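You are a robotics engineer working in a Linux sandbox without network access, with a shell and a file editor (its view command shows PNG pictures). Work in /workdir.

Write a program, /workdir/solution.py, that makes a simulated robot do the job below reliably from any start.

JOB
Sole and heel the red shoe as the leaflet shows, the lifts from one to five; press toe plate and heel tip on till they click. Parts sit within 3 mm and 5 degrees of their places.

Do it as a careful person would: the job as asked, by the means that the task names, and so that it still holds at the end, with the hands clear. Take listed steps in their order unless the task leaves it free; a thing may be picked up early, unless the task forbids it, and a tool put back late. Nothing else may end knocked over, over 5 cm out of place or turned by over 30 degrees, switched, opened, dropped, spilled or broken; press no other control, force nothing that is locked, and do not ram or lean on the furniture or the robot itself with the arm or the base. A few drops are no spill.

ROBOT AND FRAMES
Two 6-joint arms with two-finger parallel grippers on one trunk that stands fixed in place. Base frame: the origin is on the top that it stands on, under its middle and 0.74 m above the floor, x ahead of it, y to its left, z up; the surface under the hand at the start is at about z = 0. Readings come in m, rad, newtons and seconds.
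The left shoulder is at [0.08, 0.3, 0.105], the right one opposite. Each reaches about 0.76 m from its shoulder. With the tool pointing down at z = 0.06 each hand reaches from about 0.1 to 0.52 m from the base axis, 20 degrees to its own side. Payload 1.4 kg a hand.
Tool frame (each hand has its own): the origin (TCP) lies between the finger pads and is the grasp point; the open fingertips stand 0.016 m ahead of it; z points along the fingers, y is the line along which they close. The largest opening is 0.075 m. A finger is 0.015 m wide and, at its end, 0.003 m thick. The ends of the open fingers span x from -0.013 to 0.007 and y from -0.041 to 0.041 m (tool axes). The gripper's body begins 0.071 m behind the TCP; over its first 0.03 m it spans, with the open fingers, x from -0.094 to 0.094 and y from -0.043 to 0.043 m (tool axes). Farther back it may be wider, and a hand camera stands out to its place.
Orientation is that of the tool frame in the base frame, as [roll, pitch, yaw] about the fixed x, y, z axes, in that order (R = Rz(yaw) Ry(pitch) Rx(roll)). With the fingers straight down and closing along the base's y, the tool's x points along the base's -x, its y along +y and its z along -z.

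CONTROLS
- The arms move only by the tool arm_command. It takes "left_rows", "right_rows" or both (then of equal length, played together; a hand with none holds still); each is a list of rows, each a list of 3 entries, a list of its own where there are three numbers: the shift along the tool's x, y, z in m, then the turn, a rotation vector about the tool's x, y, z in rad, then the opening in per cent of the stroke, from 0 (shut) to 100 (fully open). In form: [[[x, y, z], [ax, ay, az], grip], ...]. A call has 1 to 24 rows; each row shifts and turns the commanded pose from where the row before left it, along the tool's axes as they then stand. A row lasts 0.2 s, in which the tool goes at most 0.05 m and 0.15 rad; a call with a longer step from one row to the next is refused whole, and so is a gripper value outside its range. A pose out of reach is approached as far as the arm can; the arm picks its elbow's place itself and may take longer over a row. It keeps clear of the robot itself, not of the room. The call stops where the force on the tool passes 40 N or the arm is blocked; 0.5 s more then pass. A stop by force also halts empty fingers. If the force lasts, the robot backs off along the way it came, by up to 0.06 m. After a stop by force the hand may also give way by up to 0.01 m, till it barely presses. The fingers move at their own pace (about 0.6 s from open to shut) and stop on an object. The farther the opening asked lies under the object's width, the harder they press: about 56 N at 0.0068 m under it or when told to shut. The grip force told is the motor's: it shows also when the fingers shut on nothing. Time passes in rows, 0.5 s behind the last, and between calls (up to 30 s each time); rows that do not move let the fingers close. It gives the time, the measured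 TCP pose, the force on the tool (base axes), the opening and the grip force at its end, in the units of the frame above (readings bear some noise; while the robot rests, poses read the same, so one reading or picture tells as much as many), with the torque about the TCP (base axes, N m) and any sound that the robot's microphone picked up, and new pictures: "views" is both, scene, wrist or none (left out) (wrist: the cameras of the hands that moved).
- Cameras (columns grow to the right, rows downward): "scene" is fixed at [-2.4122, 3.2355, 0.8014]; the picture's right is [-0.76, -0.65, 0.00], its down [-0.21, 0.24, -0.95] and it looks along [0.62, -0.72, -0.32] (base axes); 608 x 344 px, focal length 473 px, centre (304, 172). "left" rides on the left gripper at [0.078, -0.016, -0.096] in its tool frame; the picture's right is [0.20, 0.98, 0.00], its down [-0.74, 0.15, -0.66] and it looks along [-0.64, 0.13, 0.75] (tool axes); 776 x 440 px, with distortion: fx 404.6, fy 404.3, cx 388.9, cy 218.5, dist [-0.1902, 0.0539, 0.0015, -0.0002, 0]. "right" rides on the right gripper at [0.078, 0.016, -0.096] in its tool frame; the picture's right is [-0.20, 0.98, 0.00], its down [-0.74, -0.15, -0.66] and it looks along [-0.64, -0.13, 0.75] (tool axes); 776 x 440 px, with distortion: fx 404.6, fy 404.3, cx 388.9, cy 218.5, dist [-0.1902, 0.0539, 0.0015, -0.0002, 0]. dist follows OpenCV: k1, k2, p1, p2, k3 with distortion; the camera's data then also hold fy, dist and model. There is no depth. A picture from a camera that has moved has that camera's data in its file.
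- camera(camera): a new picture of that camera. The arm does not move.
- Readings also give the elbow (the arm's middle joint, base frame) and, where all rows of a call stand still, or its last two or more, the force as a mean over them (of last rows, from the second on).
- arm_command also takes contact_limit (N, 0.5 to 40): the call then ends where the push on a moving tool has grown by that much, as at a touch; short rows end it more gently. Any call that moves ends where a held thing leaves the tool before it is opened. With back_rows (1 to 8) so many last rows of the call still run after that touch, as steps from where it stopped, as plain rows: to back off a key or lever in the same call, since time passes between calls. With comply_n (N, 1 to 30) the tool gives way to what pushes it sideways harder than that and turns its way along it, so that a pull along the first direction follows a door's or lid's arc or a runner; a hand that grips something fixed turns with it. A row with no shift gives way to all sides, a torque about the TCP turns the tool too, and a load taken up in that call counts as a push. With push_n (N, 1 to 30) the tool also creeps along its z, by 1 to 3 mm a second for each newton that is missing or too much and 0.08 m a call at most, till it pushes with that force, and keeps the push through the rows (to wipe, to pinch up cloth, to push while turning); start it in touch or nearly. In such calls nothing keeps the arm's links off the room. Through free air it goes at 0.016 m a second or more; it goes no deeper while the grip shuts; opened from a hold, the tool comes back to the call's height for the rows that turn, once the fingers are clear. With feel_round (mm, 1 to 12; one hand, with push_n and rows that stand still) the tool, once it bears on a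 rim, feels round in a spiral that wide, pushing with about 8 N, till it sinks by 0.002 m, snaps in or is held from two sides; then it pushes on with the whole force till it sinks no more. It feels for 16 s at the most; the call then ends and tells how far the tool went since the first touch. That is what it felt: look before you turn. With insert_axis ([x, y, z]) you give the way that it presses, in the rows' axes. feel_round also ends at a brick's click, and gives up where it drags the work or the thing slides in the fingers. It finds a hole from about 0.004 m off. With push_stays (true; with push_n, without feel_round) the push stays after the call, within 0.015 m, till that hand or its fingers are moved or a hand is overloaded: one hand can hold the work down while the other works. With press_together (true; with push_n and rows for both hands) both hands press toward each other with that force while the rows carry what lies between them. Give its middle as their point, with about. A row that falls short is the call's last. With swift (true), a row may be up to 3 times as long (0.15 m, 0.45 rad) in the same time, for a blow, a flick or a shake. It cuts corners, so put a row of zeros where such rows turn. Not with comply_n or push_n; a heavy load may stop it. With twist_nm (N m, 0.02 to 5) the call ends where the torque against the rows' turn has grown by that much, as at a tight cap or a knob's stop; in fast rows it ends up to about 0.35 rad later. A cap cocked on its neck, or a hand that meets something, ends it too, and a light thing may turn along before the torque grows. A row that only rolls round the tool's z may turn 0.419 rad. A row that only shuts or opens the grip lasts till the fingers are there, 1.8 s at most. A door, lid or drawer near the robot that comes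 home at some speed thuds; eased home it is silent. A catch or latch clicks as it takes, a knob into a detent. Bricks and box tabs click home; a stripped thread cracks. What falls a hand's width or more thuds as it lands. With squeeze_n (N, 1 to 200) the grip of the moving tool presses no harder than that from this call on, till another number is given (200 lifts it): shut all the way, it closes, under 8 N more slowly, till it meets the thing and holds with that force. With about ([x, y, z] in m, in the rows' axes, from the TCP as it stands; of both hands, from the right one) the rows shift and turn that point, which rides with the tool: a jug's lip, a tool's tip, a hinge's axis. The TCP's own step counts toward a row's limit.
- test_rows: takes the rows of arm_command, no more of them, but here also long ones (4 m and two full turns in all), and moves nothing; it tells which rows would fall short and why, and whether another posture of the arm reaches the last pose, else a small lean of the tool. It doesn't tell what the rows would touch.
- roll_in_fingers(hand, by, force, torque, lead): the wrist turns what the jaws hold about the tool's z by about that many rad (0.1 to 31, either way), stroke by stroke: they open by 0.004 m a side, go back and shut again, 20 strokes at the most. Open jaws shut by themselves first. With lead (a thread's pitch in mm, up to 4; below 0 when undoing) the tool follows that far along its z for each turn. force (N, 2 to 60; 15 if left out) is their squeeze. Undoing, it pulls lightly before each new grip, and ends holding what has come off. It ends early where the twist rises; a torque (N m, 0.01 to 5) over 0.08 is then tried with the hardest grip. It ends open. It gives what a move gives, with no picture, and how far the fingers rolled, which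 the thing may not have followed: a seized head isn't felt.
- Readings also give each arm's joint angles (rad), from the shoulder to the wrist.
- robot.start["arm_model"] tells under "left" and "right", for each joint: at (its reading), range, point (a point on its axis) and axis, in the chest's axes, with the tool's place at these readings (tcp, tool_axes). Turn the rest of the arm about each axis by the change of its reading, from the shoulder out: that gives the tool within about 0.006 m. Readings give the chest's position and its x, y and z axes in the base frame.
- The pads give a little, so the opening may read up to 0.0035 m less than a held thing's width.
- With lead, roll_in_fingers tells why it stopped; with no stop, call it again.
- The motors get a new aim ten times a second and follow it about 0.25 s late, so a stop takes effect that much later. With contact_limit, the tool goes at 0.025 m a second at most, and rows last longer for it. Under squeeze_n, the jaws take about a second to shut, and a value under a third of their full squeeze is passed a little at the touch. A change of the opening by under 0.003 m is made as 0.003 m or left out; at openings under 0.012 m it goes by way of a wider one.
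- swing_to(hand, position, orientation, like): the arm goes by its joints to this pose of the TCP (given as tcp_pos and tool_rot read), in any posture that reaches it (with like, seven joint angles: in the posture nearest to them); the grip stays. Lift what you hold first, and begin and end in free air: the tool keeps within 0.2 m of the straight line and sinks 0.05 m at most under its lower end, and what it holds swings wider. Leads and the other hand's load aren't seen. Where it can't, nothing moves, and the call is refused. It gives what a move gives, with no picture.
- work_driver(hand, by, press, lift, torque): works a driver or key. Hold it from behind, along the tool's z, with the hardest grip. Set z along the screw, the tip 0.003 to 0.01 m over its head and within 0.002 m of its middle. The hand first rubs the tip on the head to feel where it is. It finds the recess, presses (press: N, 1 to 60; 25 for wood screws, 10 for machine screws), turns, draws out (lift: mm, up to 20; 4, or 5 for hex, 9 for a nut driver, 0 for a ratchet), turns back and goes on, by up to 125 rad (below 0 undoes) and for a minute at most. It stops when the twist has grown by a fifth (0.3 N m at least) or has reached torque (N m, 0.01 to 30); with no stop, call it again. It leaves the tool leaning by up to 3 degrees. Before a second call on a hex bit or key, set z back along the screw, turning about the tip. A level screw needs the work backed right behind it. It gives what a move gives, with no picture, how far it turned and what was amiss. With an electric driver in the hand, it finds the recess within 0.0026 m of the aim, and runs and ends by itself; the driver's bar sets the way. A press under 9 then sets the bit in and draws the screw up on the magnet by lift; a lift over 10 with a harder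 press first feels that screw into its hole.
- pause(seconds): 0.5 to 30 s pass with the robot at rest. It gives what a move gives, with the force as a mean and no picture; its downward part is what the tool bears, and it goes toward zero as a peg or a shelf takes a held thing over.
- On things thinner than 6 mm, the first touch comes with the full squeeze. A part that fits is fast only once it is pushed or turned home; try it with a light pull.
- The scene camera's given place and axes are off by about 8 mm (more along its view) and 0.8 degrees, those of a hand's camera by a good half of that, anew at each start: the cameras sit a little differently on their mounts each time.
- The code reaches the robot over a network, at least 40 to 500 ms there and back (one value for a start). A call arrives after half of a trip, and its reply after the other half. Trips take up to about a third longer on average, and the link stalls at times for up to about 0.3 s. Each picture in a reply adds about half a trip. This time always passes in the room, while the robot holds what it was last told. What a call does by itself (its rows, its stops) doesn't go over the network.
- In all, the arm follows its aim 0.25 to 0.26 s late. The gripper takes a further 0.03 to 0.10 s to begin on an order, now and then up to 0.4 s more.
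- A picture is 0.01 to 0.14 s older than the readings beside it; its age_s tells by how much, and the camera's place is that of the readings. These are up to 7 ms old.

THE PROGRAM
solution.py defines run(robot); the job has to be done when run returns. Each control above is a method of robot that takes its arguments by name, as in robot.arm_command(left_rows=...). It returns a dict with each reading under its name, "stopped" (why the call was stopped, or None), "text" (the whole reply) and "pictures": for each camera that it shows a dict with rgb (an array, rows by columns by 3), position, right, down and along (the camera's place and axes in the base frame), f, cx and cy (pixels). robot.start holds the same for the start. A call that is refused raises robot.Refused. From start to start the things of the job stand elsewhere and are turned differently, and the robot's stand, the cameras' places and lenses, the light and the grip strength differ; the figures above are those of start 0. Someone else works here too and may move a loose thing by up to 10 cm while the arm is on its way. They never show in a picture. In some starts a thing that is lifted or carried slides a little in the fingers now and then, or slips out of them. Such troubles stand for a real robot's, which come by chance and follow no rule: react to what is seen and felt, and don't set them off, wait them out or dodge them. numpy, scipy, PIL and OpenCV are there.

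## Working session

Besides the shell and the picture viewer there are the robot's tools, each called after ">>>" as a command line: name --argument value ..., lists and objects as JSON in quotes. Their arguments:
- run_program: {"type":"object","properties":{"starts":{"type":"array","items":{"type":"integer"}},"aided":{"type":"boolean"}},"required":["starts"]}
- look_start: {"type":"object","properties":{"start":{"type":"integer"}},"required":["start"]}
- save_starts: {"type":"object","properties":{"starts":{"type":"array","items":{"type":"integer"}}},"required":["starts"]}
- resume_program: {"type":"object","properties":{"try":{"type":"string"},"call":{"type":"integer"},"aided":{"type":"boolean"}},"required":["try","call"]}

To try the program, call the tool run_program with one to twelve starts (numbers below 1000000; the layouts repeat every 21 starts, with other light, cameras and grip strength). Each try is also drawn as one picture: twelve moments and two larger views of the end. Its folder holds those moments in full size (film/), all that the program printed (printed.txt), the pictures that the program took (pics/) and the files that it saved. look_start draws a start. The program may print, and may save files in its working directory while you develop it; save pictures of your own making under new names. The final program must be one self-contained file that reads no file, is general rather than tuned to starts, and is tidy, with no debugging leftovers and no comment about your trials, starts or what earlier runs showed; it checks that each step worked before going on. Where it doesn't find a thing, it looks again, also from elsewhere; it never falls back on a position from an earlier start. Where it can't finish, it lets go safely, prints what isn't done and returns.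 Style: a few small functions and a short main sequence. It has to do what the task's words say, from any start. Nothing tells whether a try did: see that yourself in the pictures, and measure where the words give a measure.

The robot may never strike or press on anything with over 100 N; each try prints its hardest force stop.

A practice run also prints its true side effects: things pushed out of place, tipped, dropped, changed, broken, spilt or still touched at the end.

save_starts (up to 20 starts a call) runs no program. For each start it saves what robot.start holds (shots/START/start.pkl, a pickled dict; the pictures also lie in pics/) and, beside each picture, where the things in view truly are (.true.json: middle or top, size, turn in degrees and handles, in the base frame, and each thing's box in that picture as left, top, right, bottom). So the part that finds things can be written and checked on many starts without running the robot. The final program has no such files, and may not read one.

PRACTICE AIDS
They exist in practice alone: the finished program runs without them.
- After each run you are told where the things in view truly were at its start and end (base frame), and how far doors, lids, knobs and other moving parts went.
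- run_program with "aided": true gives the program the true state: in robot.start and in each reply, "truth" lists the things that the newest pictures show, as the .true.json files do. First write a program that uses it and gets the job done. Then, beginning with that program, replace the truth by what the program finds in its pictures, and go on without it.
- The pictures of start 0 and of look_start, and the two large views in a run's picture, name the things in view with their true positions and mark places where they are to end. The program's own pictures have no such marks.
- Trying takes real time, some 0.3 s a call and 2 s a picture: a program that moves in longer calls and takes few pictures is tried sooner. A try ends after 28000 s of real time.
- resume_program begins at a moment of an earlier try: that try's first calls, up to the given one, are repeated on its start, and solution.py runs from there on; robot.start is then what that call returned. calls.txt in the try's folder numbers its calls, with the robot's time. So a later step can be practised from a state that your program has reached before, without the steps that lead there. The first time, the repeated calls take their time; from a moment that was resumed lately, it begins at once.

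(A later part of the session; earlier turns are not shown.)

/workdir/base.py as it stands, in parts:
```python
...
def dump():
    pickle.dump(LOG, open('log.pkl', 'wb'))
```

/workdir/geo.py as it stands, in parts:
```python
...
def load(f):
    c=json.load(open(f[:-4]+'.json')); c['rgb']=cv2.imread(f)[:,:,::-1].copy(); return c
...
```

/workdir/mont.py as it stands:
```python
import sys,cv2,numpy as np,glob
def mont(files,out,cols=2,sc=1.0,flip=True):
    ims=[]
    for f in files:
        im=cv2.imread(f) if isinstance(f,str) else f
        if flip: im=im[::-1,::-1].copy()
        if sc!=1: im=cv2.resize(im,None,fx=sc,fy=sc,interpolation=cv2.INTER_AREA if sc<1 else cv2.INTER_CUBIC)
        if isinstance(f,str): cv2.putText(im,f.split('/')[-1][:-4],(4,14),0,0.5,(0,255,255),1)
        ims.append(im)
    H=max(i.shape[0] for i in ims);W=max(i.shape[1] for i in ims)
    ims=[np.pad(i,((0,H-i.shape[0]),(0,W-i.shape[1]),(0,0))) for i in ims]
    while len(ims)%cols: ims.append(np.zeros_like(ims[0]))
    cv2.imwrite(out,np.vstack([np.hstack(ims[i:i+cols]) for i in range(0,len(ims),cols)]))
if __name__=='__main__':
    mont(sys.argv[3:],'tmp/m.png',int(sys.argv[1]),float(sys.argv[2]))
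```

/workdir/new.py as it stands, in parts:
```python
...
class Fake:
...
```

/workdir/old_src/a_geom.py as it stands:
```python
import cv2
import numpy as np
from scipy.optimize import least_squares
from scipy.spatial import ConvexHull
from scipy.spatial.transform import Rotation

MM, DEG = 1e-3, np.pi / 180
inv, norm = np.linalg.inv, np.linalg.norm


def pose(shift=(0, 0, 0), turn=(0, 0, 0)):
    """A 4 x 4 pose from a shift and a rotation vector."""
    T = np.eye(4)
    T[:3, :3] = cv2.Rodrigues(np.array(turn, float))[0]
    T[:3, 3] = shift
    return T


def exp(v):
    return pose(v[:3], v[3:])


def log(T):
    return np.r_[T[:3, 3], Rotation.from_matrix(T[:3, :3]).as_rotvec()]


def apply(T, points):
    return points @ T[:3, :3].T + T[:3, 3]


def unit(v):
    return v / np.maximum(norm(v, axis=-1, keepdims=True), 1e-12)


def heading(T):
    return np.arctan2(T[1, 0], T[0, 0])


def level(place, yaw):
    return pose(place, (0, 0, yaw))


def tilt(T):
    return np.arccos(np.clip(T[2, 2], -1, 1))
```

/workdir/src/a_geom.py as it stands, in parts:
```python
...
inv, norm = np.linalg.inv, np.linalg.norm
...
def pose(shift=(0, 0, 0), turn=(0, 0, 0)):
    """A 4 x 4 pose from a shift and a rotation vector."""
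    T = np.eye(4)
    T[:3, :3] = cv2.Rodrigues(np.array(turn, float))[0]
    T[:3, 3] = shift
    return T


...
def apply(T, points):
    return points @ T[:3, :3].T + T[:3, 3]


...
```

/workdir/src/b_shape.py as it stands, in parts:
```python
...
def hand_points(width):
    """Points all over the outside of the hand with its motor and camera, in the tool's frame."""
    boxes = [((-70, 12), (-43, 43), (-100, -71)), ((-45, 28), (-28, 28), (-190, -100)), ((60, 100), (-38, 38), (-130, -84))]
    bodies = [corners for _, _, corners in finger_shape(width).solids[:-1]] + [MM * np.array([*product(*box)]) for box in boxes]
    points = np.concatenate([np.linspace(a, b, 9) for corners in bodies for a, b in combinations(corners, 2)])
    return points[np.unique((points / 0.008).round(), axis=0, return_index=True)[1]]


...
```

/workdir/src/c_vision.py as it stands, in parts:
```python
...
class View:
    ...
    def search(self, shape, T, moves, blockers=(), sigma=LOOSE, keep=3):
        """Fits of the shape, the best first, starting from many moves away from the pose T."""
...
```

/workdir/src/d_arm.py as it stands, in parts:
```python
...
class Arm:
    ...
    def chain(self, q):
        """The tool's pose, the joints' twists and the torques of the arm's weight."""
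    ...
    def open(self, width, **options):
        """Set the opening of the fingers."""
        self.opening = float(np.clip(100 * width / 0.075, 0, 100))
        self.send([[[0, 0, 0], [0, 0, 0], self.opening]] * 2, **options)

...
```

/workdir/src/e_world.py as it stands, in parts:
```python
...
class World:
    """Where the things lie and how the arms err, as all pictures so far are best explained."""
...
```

```bash
cd /workdir; grep -o "^[0-9]* [-0-9.]* \[[^]]*\] {'stopped': None, 'text': .\{0,200\}" runs/013_start2/printed.txt | cut -c1-260; cat > t6.py <<'E'
from new import *
import re
D=pickle.load(open('runs/013_start2/self.pkl','rb'));st=pickle.load(open('shots/2/start.pkl','rb'));w=World(Fake(st));a=w.left
print(a.points,a.limits.T)
B=[];Fr=[]
for qs,t in D:
    m=re.search(r'row (\d+)[^(]*\(row \d+: ([^;]*)',t)
    if m and 'body' in m[2] and int(m[1])>2: B.append((qs[int(m[1])-2],qs[int(m[1])-1]))
    elif not m: Fr+=qs
    else: print(t[:150])
print(len(D),len(B))
for q0,q1 in B[:45]:
    T=a.chain(q1)[0];c=apply(T,np.array([.078,-.016,-.096]));print(q1.round(2),'cam r,z',norm(c[:2]-a.points[0][:2]).round(3),c[2].round(3),'tcp',norm(T[:2,3]-a.points[0][:2]).round(3),T[2,3].round(3))
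pickle.dump((B,Fr),open('tmp/self.pkl','wb'))
E
python t6.py
```

```text
5 0.67 [-0.03 -0.16  2.31  0.87  1.58 -0.29] {'stopped': None, 'text': 'every row is in reach', 'every row is in reach': '', 'truth': [{'name': 'leather sole', 'centre': [0.339, 0.115, 0.139], 'size': [0.23, 0.078, 0.039], 'yaw': -90.0, 'tilt': 0, 'foot_top_z'
10 0.68 [-0.05 -0.25  2.37  0.81  1.56 -0.3 ] {'stopped': None, 'text': 'every row is in reach', 'every row is in reach': '', 'truth': [{'name': 'leather sole', 'centre': [0.339, 0.115, 0.139], 'size': [0.23, 0.078, 0.039], 'yaw': -90.0, 'tilt': 0, 'foot_top_z
15 0.62 [-0.07 -0.34  2.44  0.76  1.53 -0.32] {'stopped': None, 'text': 'every row is in reach', 'every row is in reach': '', 'truth': [{'name': 'leather sole', 'centre': [0.339, 0.115, 0.139], 'size': [0.23, 0.078, 0.039], 'yaw': -90.0, 'tilt': 0, 'foot_top_z
18 0.58 [-0.09 -0.4   2.48  0.73  1.51 -0.33] {'stopped': None, 'text': 'every row is in reach', 'every row is in reach': '', 'truth': [{'name': 'leather sole', 'centre': [0.339, 0.115, 0.139], 'size': [0.23, 0.078, 0.039], 'yaw': -90.0, 'tilt': 0, 'foot_top_z
21 0.54 [-0.1  -0.46  2.52  0.7   1.49 -0.34] {'stopped': None, 'text': "left hand would fall short: row 3 (row 3: the arm would meet the robot's body; short by 0.005 m and 0.0 rad; no clear posture reaches the last pose from here; it does with the tool turned
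24 0.5 [-0.12 -0.52  2.56  0.67  1.46 -0.36] {'stopped': None, 'text': "left hand would fall short: row 2, 3 (row 2: the arm would meet the robot's body; short by 0.006 m and 0.0 rad; no clear posture reaches the last pose from here; it does with the tool turn
28 0.45 [-0.15 -0.6   2.61  0.63  1.43 -0.37] {'stopped': None, 'text': "left hand would fall short: row 2, 3 (row 2: the arm would meet the robot's body; short by 0.024 m and 0.0 rad; no clear posture reaches the last pose from here; it does with the tool tur
[[0.06  0.3   0.064]
 [0.08  0.3   0.105]
 [0.19  0.299 0.345]
 [0.442 0.298 0.362]
 [0.482 0.298 0.288]
 [0.443 0.298 0.252]] [[-2.583 -1.536  0.035 -1.536  0.035 -2.059]
 [ 3.019  2.059  3.054  1.536  3.107  2.059]]
257 252
[-0.53 -0.28  2.49  0.74  1.6  -0.08] cam r,z 0.086 0.095 tcp 0.182 0.016
[-1.17 -0.74  2.61  1.02  1.34 -0.96] cam r,z 0.089 0.106 tcp 0.129 0.041
[-1.36 -0.49  2.47  1.28  1.18 -1.97] cam r,z 0.177 0.11 tcp 0.136 0.053
[ 0.75 -0.85  2.6   0.99  1.8   0.46] cam r,z 0.065 0.109 tcp 0.132 0.057
[ 0.14 -0.38  2.54  0.73  1.52 -0.4 ] cam r,z 0.087 0.093 tcp 0.182 0.022
[-0.65 -0.56  2.59  0.76  1.42 -0.56] cam r,z 0.084 0.094 tcp 0.175 0.034
[-1.41 -0.75  2.65  0.74  1.3  -0.6 ] cam r,z 0.079 0.086 tcp 0.177 0.048
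[-0.08 -0.34  2.44  0.93  1.61  0.1 ] cam r,z 0.074 0.124 tcp 0.156 0.038
[-0.05 -0.71  2.6   0.98  1.39 -0.77] cam r,z 0.075 0.108 tcp 0.134 0.043
[-0.15 -0.61  2.6   0.65  1.4  -0.44] cam r,z 0.089 0.089 tcp 0.198 0.046
[ 0.84 -0.82  2.7   1.01  2.01  1.04] cam r,z 0.107 0.075 tcp 0.123 0.029
[-0.71 -0.52  2.61  0.99  1.58 -1.09] cam r,z 0.123 0.117 tcp 0.131 0.023
[-0.67 -0.59  2.58  1.05  1.49 -1.19] cam r,z 0.126 0.121 tcp 0.13 0.035
[ 0.23 -0.46  2.55  0.96  1.61  0.26] cam r,z 0.062 0.116 tcp 0.123 0.028
[-0.4  -0.59  2.59  1.06  1.5  -1.23] cam r,z 0.13 0.121 tcp 0.129 0.033
[-0.75 -0.82  2.59  0.95  1.23 -0.8 ] cam r,z 0.075 0.104 tcp 0.15 0.06
[-0.26 -0.47  2.43  0.91  1.57 -0.18] cam r,z 0.071 0.132 tcp 0.173 0.061
[-1.15 -0.72  2.61  1.03  1.43 -0.82] cam r,z 0.078 0.111 tcp 0.122 0.039
[-0.81 -0.63  2.55  0.99  1.48 -0.6 ] cam r,z 0.066 0.122 tcp 0.136 0.049
[-0.91 -0.6   2.5   1.15  1.57 -0.72] cam r,z 0.076 0.147 tcp 0.114 0.058
[-1.34 -0.46  2.43  1.12  1.61  0.42] cam r,z 0.082 0.149 tcp 0.125 0.058
[ 0.84 -0.85  2.62  1.14  2.11  1.14] cam r,z 0.107 0.093 tcp 0.123 0.055
[-0.24 -0.39  2.39  0.97  1.61  0.03] cam r,z 0.074 0.138 tcp 0.164 0.057
[ 0.13 -0.66  2.51  1.19  1.31 -1.41] cam r,z 0.133 0.128 tcp 0.127 0.058
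[-0.83 -0.63  2.54  1.11  1.28 -1.36] cam r,z 0.132 0.115 tcp 0.136 0.048
[ 0.91 -0.93  2.6   1.16  1.93  0.83] cam r,z 0.083 0.11 tcp 0.107 0.06
[ 0.56 -0.59  2.64  0.58  1.54 -0.15] cam r,z 0.081 0.079 tcp 0.198 0.034
[-1.23 -0.49  2.56  1.    1.3  -1.54] cam r,z 0.164 0.097 tcp 0.155 0.027
[-0.85 -0.54  2.59  1.02  1.49 -1.29] cam r,z 0.141 0.117 tcp 0.139 0.03
[-0.5  -0.73  2.61  1.02  1.38 -0.86] cam r,z 0.081 0.109 tcp 0.127 0.042
[-0.09 -0.57  2.51  0.69  1.62 -0.01] cam r,z 0.091 0.108 tcp 0.205 0.062
[-0.01 -0.47  2.46  0.81  1.63  0.04] cam r,z 0.085 0.118 tcp 0.189 0.055
[ 0.4  -0.55  2.63  1.08  1.82  1.79] cam r,z 0.19 0.092 tcp 0.13 0.017
[-0.32 -0.85  2.69  0.93  1.26 -0.83] cam r,z 0.07 0.083 tcp 0.133 0.033
[ 0.6  -0.64  2.57  0.83  1.72  0.29] cam r,z 0.076 0.106 tcp 0.164 0.049
[-0.91 -0.51  2.62  0.95  1.56 -0.96] cam r,z 0.109 0.109 tcp 0.131 0.019
[-0.12 -0.66  2.55  0.96  1.7   0.31] cam r,z 0.064 0.118 tcp 0.14 0.051
[-0.22 -0.67  2.63  1.    1.48 -0.74] cam r,z 0.073 0.108 tcp 0.119 0.03
[-1.25 -0.76  2.56  1.08  1.21 -1.08] cam r,z 0.096 0.112 tcp 0.136 0.06
[-1.31 -0.86  2.7   0.99  1.28 -0.94] cam r,z 0.077 0.084 tcp 0.121 0.028
[ 0.48 -0.63  2.66  0.72  1.73  0.31] cam r,z 0.077 0.081 tcp 0.164 0.025
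[-1.14 -0.68  2.65  0.97  1.34 -1.09] cam r,z 0.105 0.093 tcp 0.13 0.025
[-0.36 -0.77  2.54  1.12  1.4  -0.82] cam r,z 0.074 0.129 tcp 0.119 0.061
[-0.45 -0.36  2.38  1.08  1.61  0.07] cam r,z 0.064 0.15 tcp 0.14 0.058
[ 0.05 -0.36  2.51  0.85  1.62  0.17] cam r,z 0.077 0.107 tcp 0.156 0.023
```

```bash
cd /workdir; cat > t6.py <<'E'
from new import *
st=pickle.load(open('shots/2/start.pkl','rb'));w=World(Fake(st));a=w.left
B,Fr=pickle.load(open('tmp/self.pkl','rb'))
P=hand_points(.038)
def feat(q):
    T,tw,_=a.chain(q);X=apply(T,P);J=pose(turn=(0,0,q[0]-a.at[0]));X=(X-a.points[0]*(1,1,0))@J[:3,:3]
    d1=norm(X-np.c_[np.zeros((len(X),2)),X[:,2].clip(0,.105)]-(0.01,0,0),axis=1)
    u=np.array([np.sin(q[1]),0,np.cos(q[1])]);Y=X-(0.02,0,.105);d2=norm(Y-(Y@u).clip(0,.26)[:,None]*u,axis=1)
    return d1.min(),d2.min(),*P[d1.argmin()]
F=np.array([feat(q1) for q0,q1 in B]);F0=np.array([feat(q0) for q0,q1 in B])
print(np.percentile(F[:,0],[0,5,25,50,75,95,100]),np.percentile(F[:,1],[0,5,25,50,75,95,100]))
print(np.percentile(F0[:,0],[0,5,25,50,75,95,100]))
print(F[np.argsort(-F[:,0])[:25]].round(3))
Q=np.array([q1 for q0,q1 in B]);print(np.percentile(Q[:,2],[0,5,25,50,75,95,100]),np.percentile(Q[:,1],[0,5,25,50,75,95,100]))
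E
python t6.py
```

```text
[0.002 0.014 0.042 0.052 0.065 0.088 0.115] [0.001 0.004 0.025 0.04  0.051 0.075 0.108]
[0.004 0.019 0.048 0.059 0.073 0.095 0.123]
[[ 0.115  0.084 -0.029 -0.043 -0.071]
 [ 0.113  0.08  -0.005 -0.046 -0.08 ]
 [ 0.11   0.108 -0.005 -0.046 -0.08 ]
 [ 0.109  0.054 -0.003 -0.046 -0.08 ]
 [ 0.101  0.057 -0.05  -0.043 -0.071]
 [ 0.1    0.032  0.    -0.046 -0.074]
 [ 0.095  0.04   0.009 -0.046 -0.08 ]
 [ 0.093  0.018  0.009 -0.046 -0.074]
 [ 0.093  0.031  0.012 -0.043 -0.1  ]
 [ 0.092  0.081 -0.005 -0.046 -0.08 ]
 [ 0.092  0.092 -0.005 -0.046 -0.08 ]
 [ 0.092  0.066  0.009 -0.046 -0.08 ]
 [ 0.09   0.041  0.009 -0.046 -0.074]
 [ 0.086  0.034 -0.005 -0.046 -0.064]
 [ 0.086  0.076  0.    -0.046 -0.074]
 [ 0.085  0.072 -0.029 -0.043 -0.071]
 [ 0.085  0.034  0.009 -0.046 -0.08 ]
 [ 0.085  0.068 -0.005 -0.046 -0.064]
 [ 0.084  0.061 -0.005 -0.046 -0.074]
 [ 0.084  0.063  0.009 -0.046 -0.08 ]
 [ 0.084  0.077  0.009 -0.046 -0.074]
 [ 0.084  0.083 -0.07  -0.043 -0.075]
 [ 0.084  0.075  0.009 -0.046 -0.08 ]
 [ 0.083  0.016  0.009 -0.046 -0.08 ]
 [ 0.082  0.083  0.009 -0.046 -0.08 ]]
[2.378 2.442 2.52  2.577 2.63  2.701 2.758] [-0.968 -0.879 -0.687 -0.59  -0.495 -0.334 -0.242]
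```

```bash
cd /workdir; ls; wc -l src/*.py; cat build.sh; cat res.sh; cat ed.py
```

```text
base.py
build.sh
crop.py
ed.py
ex1.py
ex2.py
ex3.py
ex4.py
feas.py
fing.py
fitkin.py
gauge.py
geo.py
kfit.py
kin.py
lib.py
mba.py
mba0.py
mkset.py
models.py
mont.py
new.py
old_src
ortho.py
pics
replay.py
res.sh
runs
sfm.py
shots
show.py
solution.py
src
start0
t1.py
t2.py
t3.py
t4.py
t5.py
t6.py
t_fing.py
t_plan.py
t_reach.py
t_read.py
t_shoe.py
t_spot.py
t_spot2.py
t_surv.py
t_world.py
tmp
   89 src/a_geom.py
  193 src/b_shape.py
  220 src/c_vision.py
  147 src/d_arm.py
  189 src/e_world.py
   62 src/f_route.py
  249 src/g_job.py
   97 src/z_dev.py
 1246 total
#!/bin/bash
# ./build.sh [dev]
cd /workdir
python - "$@" <<'PY'
import glob,sys
fs=sorted(glob.glob('src/[a-y]_*.py'))+(['src/z_dev.py'] if 'dev' in sys.argv else [])
s='\n\n\n'.join(open(f).read().strip('\n') for f in fs)+'\n'
for a in sys.argv[1:]:
    if a.endswith('.py'): s+=open(a).read()
open('solution.py','w').write(s);compile(s,'solution.py','exec');print(len(s.split('\n')),'lines')
PY
#!/bin/bash
# ./res.sh statefile ex.py : dev build that resumes from a saved world; ex.py defines _go(world)
cd /workdir
python - "$1" <<'PY'
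import sys,base64,zlib
d=base64.b64encode(zlib.compress(open(sys.argv[1],'rb').read())).decode()
open('tmp/_state.py','w').write(f'''
import base64 as _b, zlib as _z
def _run(robot):
    _go(_load(robot, _z.decompress(_b.b64decode("{d}"))))
''')
PY
./build.sh dev tmp/_state.py $2
def sub(f,a,b):
    f='/workdir/src/'+f;s=open(f).read(); assert s.count(a)==1,(f,a,s.count(a)); open(f,'w').write(s.replace(a,b))
def between(f,a,b,new):
    f='/workdir/src/'+f;s=open(f).read();i=s.index(a);j=len(s) if b is None else s.index(b,i);open(f,'w').write(s[:i]+new+s[j:])
```

```bash
cd /workdir; cat src/a_geom.py src/b_shape.py
```

```text
"""Sole and heel the red shoe.

The hand cameras fit edge models of the shoe, the parts and the fingers. All sightings together calibrate the
arms as the work goes on. The left hand sets every part; the right hand brings it those that it cannot reach.
"""
from collections import namedtuple
from functools import lru_cache
from itertools import combinations, product
from types import SimpleNamespace

import cv2
import numpy as np
from scipy.linalg import block_diag
from scipy.spatial import ConvexHull
from scipy.spatial.transform import Rotation

MM, DEG = 1e-3, np.pi / 180
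inv, norm = np.linalg.inv, np.linalg.norm


class Failed(Exception):
    """A step that could not be done."""


class Lost(Failed):
    """A part is not where it should be."""


# ---------------------------------------------------------------- poses

def pose(shift=(0, 0, 0), turn=(0, 0, 0)):
    """A 4 x 4 pose from a shift and a rotation vector."""
    T = np.eye(4)
    T[:3, :3] = cv2.Rodrigues(np.array(turn, float))[0]
    T[:3, 3] = shift
    return T


def exp(v):
    return pose(v[:3], v[3:])


def log(T):
    R = T[:3, :3]
    sine = np.array([R[2, 1] - R[1, 2], R[0, 2] - R[2, 0], R[1, 0] - R[0, 1]]) / 2
    angle = np.arctan2(norm(sine), (R.trace() - 1) / 2)
    return np.r_[T[:3, 3], angle * unit(sine) if angle < 3 else Rotation.from_matrix(R).as_rotvec()]


def adjoint(T):
    """Carries a small motion from the frame T into the frame that T is given in."""
    (x, y, z), A = T[:3, 3], np.zeros((6, 6))
    A[:3, :3] = A[3:, 3:] = T[:3, :3]
    A[:3, 3:] = np.array([[0, -z, y], [z, 0, -x], [-y, x, 0]]) @ T[:3, :3]
    return A


def apply(T, points):
    return points @ T[:3, :3].T + T[:3, 3]


def unit(v):
    return v / np.maximum(norm(v, axis=-1, keepdims=True), 1e-12)


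def level(place, yaw):
    return pose(place, (0, 0, yaw))


def up(height):
    return pose((0, 0, height))


def heading(T):
    return np.arctan2(T[1, 0], T[0, 0])


def tilt(T):
    return np.arccos(np.clip(T[2, 2], -1, 1))


def pointing(yaw, lean):
    """The tool pointing down, its camera facing along yaw and its fingers leaning forward by lean."""
    return level((0, 0, 0), yaw) @ pose(turn=(0, np.pi - lean, 0))


def spread(shift, turn):
    """Six sizes of a motion, from mm and degrees."""
    return np.r_[np.broadcast_to(shift, 3) * MM, np.broadcast_to(turn, 3) * DEG]
# ---------------------------------------------------------------- shapes

class Shape:
    """Edge points and convex solids of a thing. It is drawn in mm and kept in m."""

    def __init__(self):
        self.points, self.tangents, self.walls = np.zeros((3, 0, 3))
        self.radii, self.owners, self.solids = np.zeros(0), np.zeros(0, int), []

    def line(self, corners, wall=0, radius=0., gap=2., owner=0):
        """Edges through the corners. With a wall they show only from that side (1: right, -1: left)."""
        corners = np.array(corners, float) * MM
        for a, b in zip(corners, corners[1:]):
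            n = max(1, round(norm(b - a) / MM / gap))
            self.points = np.r_[self.points, a + (np.arange(n)[:, None] + 0.5) / n * (b - a)]
            self.tangents = np.r_[self.tangents, [unit(b - a)] * n]
            self.walls = np.r_[self.walls, [wall * unit(np.cross(b - a, [0, 0, 1]))] * n]
            self.radii = np.r_[self.radii, [radius * MM] * n]
            self.owners = np.r_[self.owners, [owner] * n]
        return self

    def ring(self, x, y, z, radius, owner=0):
        angles = np.linspace(0, 2 * np.pi, 13)
        return self.line([(x + radius * np.cos(a), y + radius * np.sin(a), z) for a in angles], gap=9, owner=owner)

    def solid(self, corners):
        corners = np.array(corners, float) * MM
        self.solids.append((0, np.unique(ConvexHull(corners).equations.round(5), axis=0), corners))
        return self

    def add(self, other, T):
        """Take in another shape that stands at T."""
        first = 1 + self.owners.max(initial=-1)
        self.points = np.r_[self.points, apply(T, other.points)]
        self.tangents = np.r_[self.tangents, other.tangents @ T[:3, :3].T]
        self.walls = np.r_[self.walls, other.walls @ T[:3, :3].T]
        self.radii, self.owners = np.r_[self.radii, other.radii], np.r_[self.owners, other.owners + first]
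        self.solids += [(owner + first, planes @ inv(T), apply(T, corners)) for owner, planes, corners in other.solids]
        return self

    def distance(self, points):
        """About how far the nearest of the points is from the solids."""
        return min((points @ planes[:, :3].T + planes[:, 3]).max(1).min() for _, planes, _ in self.solids)


# The shoe's frame: the origin is the foot of the rear heel pin, x points to the toe, z up.
BENDS, SHOE_HEIGHT, BLOCK_HEIGHT, BOARD_HEIGHT = (41.9, 114), 118.7 * MM, 20 * MM, 7 * MM
HEEL_PINS, TOE_PINS = [(0, 0), (24, 0)], [(188.7, 4.3), (188.7, -16.7)]
WELT = [(-22.2, -0.2), (-21.9, -5.1), (-20.9, -10.5), (-15.5, -16.3), (-6.6, -20.2), (1.8, -22.5), (11.7, -24.7),
        (24, -25.7), (38, -26.1), (62, -25.7), (74.3, -28.2), (102.2, -35.5), (120.3, -39.6), (135.6, -41.8),
        (148, -40.9), (161.8, -39.3), (175.5, -36.8), (187.4, -32.3), (197.2, -27.1), (203.5, -21.4), (206, -13),
        (206.4, -6.1), (205.7, 2.6), (202.6, 9.1), (195.3, 15.9), (184.7, 22.1), (172.7, 27.6), (160.5, 31.1),
        (148.4, 33.8), (135.9, 36.3), (120.1, 35.9), (103.9, 34.1), (89.8, 32.2), (62.3, 27.7), (38, 26.5),
        (23.9, 25.1), (11.7, 23.4), (2.1, 20.8), (-6.1, 18), (-14.2, 14.2), (-19.8, 9.6), (-21.6, 5.5)]
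POCKET = [(128.8, -28), (130.5, -29.9), (146, -29.4), (160, -27.8), (171.5, -25.6), (179.6, -22.8), (181.1, -20.9),
          (181.1, 10.5), (179.9, 12.9), (171.5, 17.1), (160.4, 20.6), (146.3, 23.9), (135, 26), (130.6, 25.7),
          (128.8, 23.9)]
TOE = [(180.7, -32.6), (189, -29), (196, -25.3), (202, -19.9), (204.1, -13.1), (204.4, -6.2), (203.7, 1.9),
       (201.1, 7.8), (193.8, 14.4), (180.6, 21.9)]
HEEL = [(0.003, 0.07), (0.018, 0.282), (0.06, 0.43), (0.14, 0.577), (0.26, 0.716), (0.4, 0.841), (0.56, 0.94),
        (0.75, 0.979), (1, 1)]


def rise(x):
    """The height of the welt along the shoe."""
    return np.interp(x, BENDS, (0, 34.1))


def draped(outline, height):
    """A closed outline laid over the welt at a height, with corners at its bends."""
    outline, corners = np.array(outline, float), []
    for a, b in zip(outline, np.roll(outline, -1, 0)):
        cuts = sorted((x - a[0]) / (b[0] - a[0]) for x in BENDS if (a[0] - x) * (b[0] - x) < 0)
        corners += [a + t * (b - a) for t in [0, *cuts]]
    corners = np.array(corners + corners[:1])
    return np.c_[corners, rise(corners[:, 0]) + height]


def sections(corners):
    """The corners of the heel, the waist and the forepart."""
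    limits = (-np.inf, *BENDS, np.inf)
    parts = [corners[(corners[:, 0] > a - 1e-6) & (corners[:, 0] < b + 1e-6)] for a, b in zip(limits, limits[1:])]
    return [part for part in parts if len(part) > 2]


def strip(x0, x1, half, r):
    """The outline of a strip with rounded corners."""
    centres = [(x1 - r, half - r), (x0 + r, half - r), (x0 + r, r - half), (x1 - r, r - half)]
    return [(x + r * np.cos(a), y + r * np.sin(a)) for k, (x, y) in enumerate(centres)
            for a in (np.arange(4) * 30 + k * 90) * DEG]


def inset(outline, by):
    outline = np.array(outline)
    inward = unit(np.roll(outline, -1, 0) - outline) @ [[0, 1], [-1, 0]]
    both = inward + np.roll(inward, 1, 0)
    return outline + by * both / (both * inward).sum(1, keepdims=True)


def heel_outline(back, half):
    side = np.array(HEEL) * (38 - back, half) + (back, 0)
    return np.r_[side * (1, -1), side[::-1]]


def shoe_shape():
    shape, welt = Shape(), draped(WELT, 0)
    shape.line(welt).line(welt - (0, 0, 2.8), wall=1)
    for hollow in strip(15.1, 123.8, 8.85, 4.8), POCKET:
        shape.line(draped(hollow, 0)).line(draped(hollow, -3.7), wall=-1)
    for (pins, foot, top, radius), side in product([(HEEL_PINS, 4, 36, 1.97), (TOE_PINS, 37, 41, 1.6)], (1, -1)):
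        for x, y in pins:
            shape.line([(x, y, foot), (x, y, top)], radius=radius * side, owner=1)
    for x, y in product((4, 110.1), (-32.4, 29.8)):
        shape.ring(x, y, -106.6, 4.95, owner=2)
    for top in sections(welt - (0, 0, 1)):
        shape.solid(np.r_[top, np.c_[top[:, :2], np.interp(top[:, 0], (80, 150, 208), (-62, -15, 12))]])
    return shape.solid([(30 + 20 * np.cos(a), 20 * np.sin(a), z) for a, z in product(range(6), (-60, -103))])


def finger_shape(width):
    """The outlines of the fingers and the solids of the gripper, in the tool's frame."""
    shape, half = Shape(), width / MM / 2
    for side in 1, -1:
        def place(corners):
            return [(x, side * (y + half), z) for x, y, z in corners]
        shape.line(place([(7.2, 20.6, -42.4), (7.1, 7.62, -11), (7, 2.82, 16.05), (7, 0, 16.05), (-3.8, 0, 16),
                          (-16.9, 0.07, 1.8), (-50.8, 2.45, -35.2)]), gap=1.5)
        shape.solid(place([(x, y, 16) for x, y in product((7, -3.8), (0, 2.8))]
                          + [(7, 1, -11), (7, 7.6, -11), (-28.6, 1, -11), (-28.6, 5, -11)]))
        shape.solid(place([(7, 1, -11), (7, 7.6, -11), (-28.6, 1, -11), (-28.6, 5, -11), (7, 24, -50), (7, 26, -62),
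                           (7, 3, -62), (-75, 3, -62), (-75, 8, -62)]))
        shape.solid(place(product((-5, 9), (-half - 25, 27), (-80, -64))))
    return shape.solid(list(product((-94, 7), (-45, 45), (-100, -71))))


@lru_cache
def hand_points(width):
    """Points all over the outside of the hand with its motor and camera, in the tool's frame."""
    boxes = [((-70, 12), (-43, 43), (-100, -71)), ((-45, 28), (-28, 28), (-190, -100)), ((60, 100), (-38, 38), (-130, -84))]
    bodies = [corners for _, _, corners in finger_shape(width).solids[:-1]] + [MM * np.array([*product(*box)]) for box in boxes]
    points = np.concatenate([np.linspace(a, b, 9) for corners in bodies for a, b in combinations(corners, 2)])
    return points[np.unique((points / 0.008).round(), axis=0, return_index=True)[1]]


class Part:
    """A part of the kit. Its frame lies on its underside, midway between the places where it is gripped.

    grip: that point in the shoe's frame. floor: the height of the underside over the welt once it is seated.
    across: whether it is gripped across the shoe. entry: how far over its seat it meets its pins or its rim.
    colour: the logarithms of red over green, blue over green, and green.
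    """

    def __init__(self, name, outline, thick, holes, grip, width, floor, entry, colour, across=False, clicks=False):
        self.name, self.colour, self.across, self.clicks = name, np.array(colour), across, clicks
        self.thick, self.width, self.entry = thick * MM, width * MM, entry * MM
        self.seat = pose(np.r_[grip, rise(grip[0]) + floor] * MM)
        shape, top = Shape(), draped(outline, floor + thick)
        shape.line(top).line(top - (0, 0, thick), wall=1)
        for x, y in holes:
            shape.ring(x, y, rise(x) + floor + thick, 2.2)
        for corners in sections(top):
            shape.solid(np.r_[corners, corners - (0, 0, thick)])
        self.shape = Shape().add(shape, inv(self.seat))
        self.face = apply(inv(self.seat), draped(inset(outline, 3), floor + thick) * MM)
        self.pins = apply(inv(self.seat), np.array([(x, y, rise(x) + floor) for x, y in holes]).reshape(-1, 3) * MM)
        self.foot = -self.shape.points[:, 2].min()

    def grip(self, lean, cant=0, bite=1.4 * MM):
        """The tool's pose in the part's frame. The fingertips end a bite above the underside, or lower if canted."""
        T = pointing(np.pi, -lean) if self.across else pointing(np.pi / 2, lean)
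        T = pose(turn=(0, cant, 0)) @ T @ pose((-2 * MM, 0, -16 * MM))
        tips = apply(T, np.array([(7, 0, 16), (-3.8, 0, 16)]) * MM)
        slope = rise((tips[:, 0] + self.seat[0, 3]) / MM) - rise(self.seat[0, 3] / MM)
        return up(bite - (tips[:, 2] - slope * MM).min() - abs(np.tan(cant)) * self.width / 2) @ T


def lift(number, back, half, colour):
    floor = 6 * number - 1
    return Part(f"lift {number}", heel_outline(back, half), 5.8, HEEL_PINS, ((38 + back) / 2, 0), 38 - back,
                floor, 39 - floor, colour)


SHANK = Part("shank", strip(16.1, 123.1, 8.03, 3.9), 3.3, HEEL_PINS[1:], (58, 0), 16, -3.7, 42.7, (-0.03, 0.04, 4.95),
             across=True)
CORK = Part("cork filler", inset(POCKET, 1.05), 3.7, [], (155, -3), 50.2, -3.7, 3.7, (0.39, -0.56, 4.6))
SOLE = Part("sole", WELT, 4.9, HEEL_PINS + TOE_PINS, (58, 0.9), 53.4, 0, 39, (0.27, -0.4, 5.05), across=True)
TOE_PLATE = Part("toe plate", TOE, 3.9, TOE_PINS, (192.5, -6.2), 23.7, 5, 4, (0.26, -1.4, 4.55), clicks=True)
LIFTS = [lift(1, -22.6, 25.3, (0.63, -0.56, 3.9)), lift(2, -21.5, 24.25, (0.1, -0.19, 5.26)),
         lift(3, -20, 22.95, (1.24, -0.17, 3.75)), lift(4, -19, 21.8, (0.32, -0.49, 4.88)),
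         lift(5, -17.7, 20.6, (0.02, -0.02, 4.7))]
HEEL_TIP = Part("heel tip", heel_outline(-16.3, 19.1), 6.3, [], (10.9, 0), 54.3, 35, 4, (0.06, 0.1, 2.95), clicks=True)
HEEL_PARTS = [*LIFTS, HEEL_TIP]
PARTS = [SHANK, CORK, SOLE, TOE_PLATE, *HEEL_PARTS]
```

```bash
cd /workdir; cat src/c_vision.py
```

```text
# ---------------------------------------------------------------- pictures

FOCAL, CENTRE, CANVAS = 404.6, np.array([480., 270.]), (960, 540)
LENS = np.array([[FOCAL, 0, CENTRE[0]], [0, FOCAL, CENTRE[1]], [0, 0, 1]])
LOOSE = spread(3, 3)
Fit = namedtuple("Fit", "pose support share info")


def project(points):
    return FOCAL * points[..., :2] / np.maximum(points[..., 2:], 0.02) + CENTRE


def rates(T, points, normals):
    """By how many pixels the edge points of a shape at T move along their normals, for each small motion of it."""
    X = apply(T, points)
    pull = FOCAL / X[:, 2:] * np.c_[normals, -(normals * X[:, :2]).sum(1) / X[:, 2]] @ T[:3, :3]
    return np.c_[pull, np.cross(points, pull)]


def pixels(image, uv):
    u, v = np.moveaxis(np.rint(uv).clip(0, np.array(CANVAS) - 1).astype(int), -1, 0)
    return image[v, u]


def suits(part, rgb):
    """How well colours suit a part, from 0 to 1."""
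    red, green, blue = np.moveaxis(np.log(rgb + 10), -1, 0)
    slack = (0.12, 0.2, 0.4) + 0.25 * np.r_[np.abs(part.colour[:2]) + (part.colour[2] < 3.3), 0]
    return 1 / (1 + norm((np.stack([red - green, blue - green, green], -1) - part.colour) / slack, axis=-1) ** 4 / 60)


def meet(eye, uv, height):
    """Where the rays of a camera through these pixels meet a level plane."""
    rays = np.c_[(uv - CENTRE) / FOCAL, np.ones(len(uv))] @ eye[:3, :3].T
    return eye[:3, 3] + rays * (height - eye[2, 3]) / np.minimum(rays[:, 2:], -0.01)


def distinct(moves, scores, apart, count):
    """The best moves, no two of them near each other."""
    moves, best = moves[np.argsort(-scores)[:20000]], []
    while len(moves) and len(best) < count:
        best.append(moves[0])
        moves = moves[(np.abs(moves - moves[0]) > apart).any(1)]
    return np.array(best)


def hidden(points, eye, planes, margin):
    """Which points the eye cannot see for a convex solid, given by its planes."""
    out = points @ planes[:, :3].T + planes[:, 3] - margin
    rate = (eye - points) @ planes[:, :3].T
    t = -out / np.where(np.abs(rate) < 1e-9, 1e-9, rate)
    enter = np.where(rate <= -1e-9, t, 0).max(1).clip(0)
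    return enter < np.where(rate > -1e-9, t, 1).min(1).clip(None, 1)


class View:
    """An undistorted hand camera picture with its colour gradients. Poses are in the camera's frame."""

    def __init__(self, picture):
        lens = np.array([[picture["f"], 0, picture["cx"]], [0, picture["fy"], picture["cy"]], [0, 0, 1]])
        maps = cv2.initUndistortRectifyMap(lens, np.array(picture["dist"], float), None, LENS, CANVAS, cv2.CV_32FC1)
        raw = picture["rgb"].astype(np.float32)
        self.rgb = cv2.remap(raw, *maps, cv2.INTER_CUBIC, borderMode=cv2.BORDER_REPLICATE).clip(0, 255)
        covered = cv2.remap(np.ones(raw.shape[:2], np.uint8), *maps, cv2.INTER_NEAREST)
        self.inside = cv2.erode(covered, np.ones((9, 9))) > 0
        smooth, light = cv2.GaussianBlur(self.rgb, (0, 0), 0.7), 32 * (cv2.GaussianBlur(self.rgb, (0, 0), 8) + 30)
        self.gx, self.gy = cv2.Scharr(smooth, -1, 1, 0) / light, cv2.Scharr(smooth, -1, 0, 1) / light
        self.blockers, self.maps = [], {}

    def unblocked(self, X, blockers):
        """Which points lie in the picture with nothing in front of them."""
        seen = pixels(self.inside, project(X)) & (X[:, 2] > 0.03)
        for shape, T in [*self.blockers, *blockers]:
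            back = inv(T)
            for _, planes, _ in shape.solids:
                seen[seen] = ~hidden(apply(back, X[seen]), back[:3, 3], planes, 0.7 * MM)
        return seen

    def edges(self, shape, T, blockers=()):
        """The shape's edge points in sight, and the normals of the edges in the picture."""
        eye = inv(T)[:3, 3]
        sight = unit(eye - shape.points)
        points = shape.points + shape.radii[:, None] * unit(np.cross(shape.tangents, sight))
        X = apply(T, points)
        seen = self.unblocked(X, blockers) & ((shape.walls * sight).sum(1) >= 0.2 * norm(shape.walls, axis=1))
        for owner, planes, _ in shape.solids:
            k = seen & (shape.owners != owner)
            seen[k] = ~hidden(points[k], eye, planes, 0.2 * MM)
        along = project(X + 1e-4 * shape.tangents @ T[:3, :3].T) - project(X)
        return points[seen], unit(along[seen] @ [[0, 1], [-1, 0]])

    def profile(self, uv, normals, reach):
        """At half-pixel steps along each normal: the strength of the nearest edge, its offset and its firmness."""
        steps = np.arange(-reach - 0.5, reach + 0.6, 0.5)
        grid = (uv[:, None] + steps[:, None] * normals[:, None]).astype(np.float32)
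        gx, gy = (cv2.remap(g, grid, None, cv2.INTER_CUBIC) for g in (self.gx, self.gy))
        nx, ny = normals.T[:, :, None, None]
        power = norm(gx * nx + gy * ny, axis=2)
        firm = (power - norm(gy * nx - gx * ny, axis=2)).clip(0)[:, 1:-1]
        a, b, c = power[:, :-2], power[:, 1:-1], power[:, 2:]
        peak = (b >= a) & (b > c) & (b > 0.3 * cv2.dilate(power, np.ones((1, 11)))[:, 1:-1])
        offsets = steps[1:-1] + (0.25 * (a - c) / np.minimum(a - 2 * b + c, -1e-9)).clip(-0.5, 0.5)
        return b, offsets, peak * firm ** 2 / (firm ** 2 + 0.03 ** 2)

    def measure(self, uv, normals, reach):
        """Offset and firmness of the best edge along each normal, nearer ones being preferred."""
        power, offsets, firm = self.profile(uv, normals, reach + 0.5)
        best = np.arange(len(uv)), (firm * power ** 0.3 * np.exp(-(offsets / reach) ** 2)).argmax(1)
        return offsets[best], firm[best]

    def refine(self, shape, T, sigma, blockers=(), prior=None, reaches=(2, 2)):
        """Pull the pose T onto the picture's edges, held softly to the prior pose."""
        prior, hold = T if prior is None else prior, np.diag(1 / sigma ** 2)
        for reach in reaches:
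            points, normals = self.edges(shape, T, blockers)
            if len(points) < 15:
                return Fit(T, 0., 0, np.zeros((6, 6)))
            uv = project(apply(T, points))
            offsets, firm = self.measure(uv, normals, reach)
            target = (uv * normals).sum(1) + offsets
            for _ in range(3):
                miss, J = target - (project(apply(T, points)) * normals).sum(1), rates(T, points, normals)
                weight = 0.5 * firm / (1 + (miss / (0.3 * reach)) ** 2)
                info = J.T * weight @ J
                T = T @ exp(np.linalg.solve(info + hold, J.T @ (weight * miss) - hold @ log(inv(prior) @ T)))
        support = firm * np.exp(-(miss / 1.2) ** 2)
        return Fit(T, support.mean(), len(points) / min((~shape.walls.any(1)).sum(), 500), info)

    def lock(self, shape, T, doubt, blockers=()):
        """The likeliest pose of a shape that is expected at T with the covariance doubt."""
        rng, root = np.random.default_rng(0), np.linalg.cholesky(doubt)
        points, normals = self.edges(shape, T, blockers)
        if len(points) < 15:
            return T
        points, normals = points[::len(points) // 300 + 1], normals[::len(points) // 300 + 1]
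        J = (rates(T, points, normals) @ root).astype(np.float32)
        off = norm(J, axis=1).mean()
        if off > 7:
            return self.search(shape, T, rng.normal(size=(min(int(4 * off ** 2.5), 20000), 6)) @ root.T, blockers)[0].pose
        firm, moves = self.profile(project(apply(T, points)), normals, 25)[2], np.zeros((1, 6))
        for scatter, count in (1.3, 2500), (0.5, 30), (0.3, 30), (0.2, 30), (0.1, 30):
            moves = np.r_[moves, (moves[:, None] + scatter * rng.normal(size=(len(moves), count, 6))).reshape(-1, 6)]
            near = np.exp(-(np.subtract.outer(*[np.arange(101) / 2] * 2) / max(1.2, 0.3 * scatter * off)) ** 2)
            at = (2 * moves.astype(np.float32) @ J.T + 50.5).clip(0, 100).astype(np.int32)
            score = 60 * (firm @ near).clip(0, 1)[np.arange(len(J)), at].mean(1) - (moves ** 2).sum(1) / 2
            moves = moves[np.argsort(-score)[:30]]
        return T @ exp(root @ moves[0])

    def track(self, shape, T, doubt, blockers=()):
        """The fit, by this picture alone, of a shape that is expected at T with the covariance doubt."""
        return self.refine(shape, self.lock(shape, T, doubt, blockers), LOOSE, blockers)

    def check(self, shape, T, tight, wide):
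        """The fit of a shape that ought to be at T, and whether it plainly is elsewhere."""
        near, far = (self.refine(shape, self.lock(shape, T, np.diag(sigma ** 2)), sigma, prior=T) for sigma in (tight, wide))
        return (far, True) if far.support > near.support + 0.08 else (near, False)

    def response(self, blur):
        """For eight directions, how near each pixel is to an edge across that direction."""
        if not self.maps:
            self.maps[0] = []
            xx, xy, yy = ((a * b) @ np.ones(3, np.float32) for a, b in
                          [(self.gx, self.gx), (self.gx, self.gy), (self.gy, self.gy)])
            for angle in np.arange(8) * np.pi / 8:
                c, s = float(np.cos(angle)), float(np.sin(angle))
                across = (c * c * xx + 2 * c * s * xy + s * s * yy).clip(0)
                firm = (np.sqrt(across) - 1.5 * np.sqrt((xx + yy - across).clip(0))).clip(0)
                self.maps[0].append(cv2.blur(firm ** 2 / (firm ** 2 + 0.03 ** 2), (3, 3)) * self.inside)
        if blur not in self.maps:
            near = [cv2.GaussianBlur(cv2.dilate(firm, np.ones((blur, blur))), (0, 0), blur / 2) for firm in self.maps[0]]
            clutter = cv2.blur(sum(near) / 8, (21, 21))
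            self.maps[blur] = np.stack([firm - clutter for firm in near], -1)
        return self.maps[blur]

    def free(self, blockers):
        """Mask of the picture outside the blockers."""
        mask = self.inside.astype(np.uint8)
        for shape, T in [*self.blockers, *blockers]:
            for _, _, corners in shape.solids:
                outline = cv2.convexHull(project(apply(T, corners)).clip(-3000, 3000).astype(np.int32))
                cv2.fillConvexPoly(mask, outline, 0)
        return cv2.erode(mask, np.ones((7, 7))) > 0

    def scores(self, shape, T, moves, blur, free, count=60):
        """How well the shape's outline lies on edges, for many moves away from the pose T."""
        if len(moves) > 4000:
            return np.concatenate([self.scores(shape, T, some, blur, free, count) for some in np.array_split(moves, 4)])
        always = np.flatnonzero(~shape.walls.any(1) & (shape.radii == 0))
        k = always[np.linspace(0, len(always) - 1, count).astype(int)]
        R = (T[:3, :3] @ Rotation.from_rotvec(moves[:, 3:]).as_matrix()).astype(np.float32).reshape(-1, 3)
        X, D = ((R @ v[k].T.astype(np.float32)).reshape(-1, 3, count) for v in (shape.points, shape.tangents))
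        X += apply(T, moves[:, :3]).astype(np.float32)[:, :, None]
        x, y = (X[:, i] / np.maximum(X[:, 2], 0.02) for i in (0, 1))
        way = np.rint(np.arctan2(D[:, 0] - x * D[:, 2], y * D[:, 2] - D[:, 1]) * (8 / np.pi)).astype(np.int32) & 7
        u, v = ((FOCAL * w + size / 2 + 0.5).clip(0, size - 1).astype(np.int32) for w, size in zip((x, y), CANVAS))
        at = v * CANVAS[0] + u
        seen = free.ravel()[at]
        return (self.response(blur).ravel()[at * 8 + way] * seen).sum(1) / (0.6 * seen.sum(1) + 0.4 * count)

    def search(self, shape, T, moves, blockers=(), sigma=LOOSE, keep=3):
        """Fits of the shape, the best first, starting from many moves away from the pose T."""
        rng, free, scatter = np.random.default_rng(0), self.free(blockers), moves.std(0) + 1e-6
        centre, size = moves.mean(0), np.ptp(shape.points, axis=0).max()
        pixel = np.median(norm(apply(T, moves[:, :3]), axis=1)) / FOCAL * np.r_[1, 1, 1, [2 / size] * 3]
        moves = distinct(moves, self.scores(shape, T, moves, 9, free, 36), 14 * pixel, 20 * keep)
        for blur in (9, 5, 5, 3, 3):
            near = moves[:, None] + rng.normal(size=(len(moves), 30, 6)) * 0.6 * np.minimum(blur * pixel, scatter)
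            near[:, 0] = moves
            score = self.scores(shape, T, near.reshape(-1, 6), blur, free).reshape(len(moves), -1)
            moves, score = near[np.arange(len(moves)), score.argmax(1)], score.max(1)
        fits = [self.refine(shape, T @ exp(move), sigma, blockers, T @ exp(np.where(scatter > sigma, move, centre)),
                            (6, 4, 3, 2, 2))
                for move in distinct(moves, score, np.maximum(5 * pixel, scatter / 5), keep)]
        return sorted(fits, key=lambda fit: -fit.support * min(fit.share, 0.6))

    def colour(self, part, T, blockers=()):
        """The colour of the part's face at T."""
        X = apply(T, np.r_[part.face, 0.9 * part.face + 0.1 * np.roll(part.face, len(part.face) // 2, 0)])
        X = X[self.unblocked(X, blockers)]
        return np.median(pixels(self.rgb, project(X)), axis=0) if len(X) > 3 else np.array([0., 255, 0])
```

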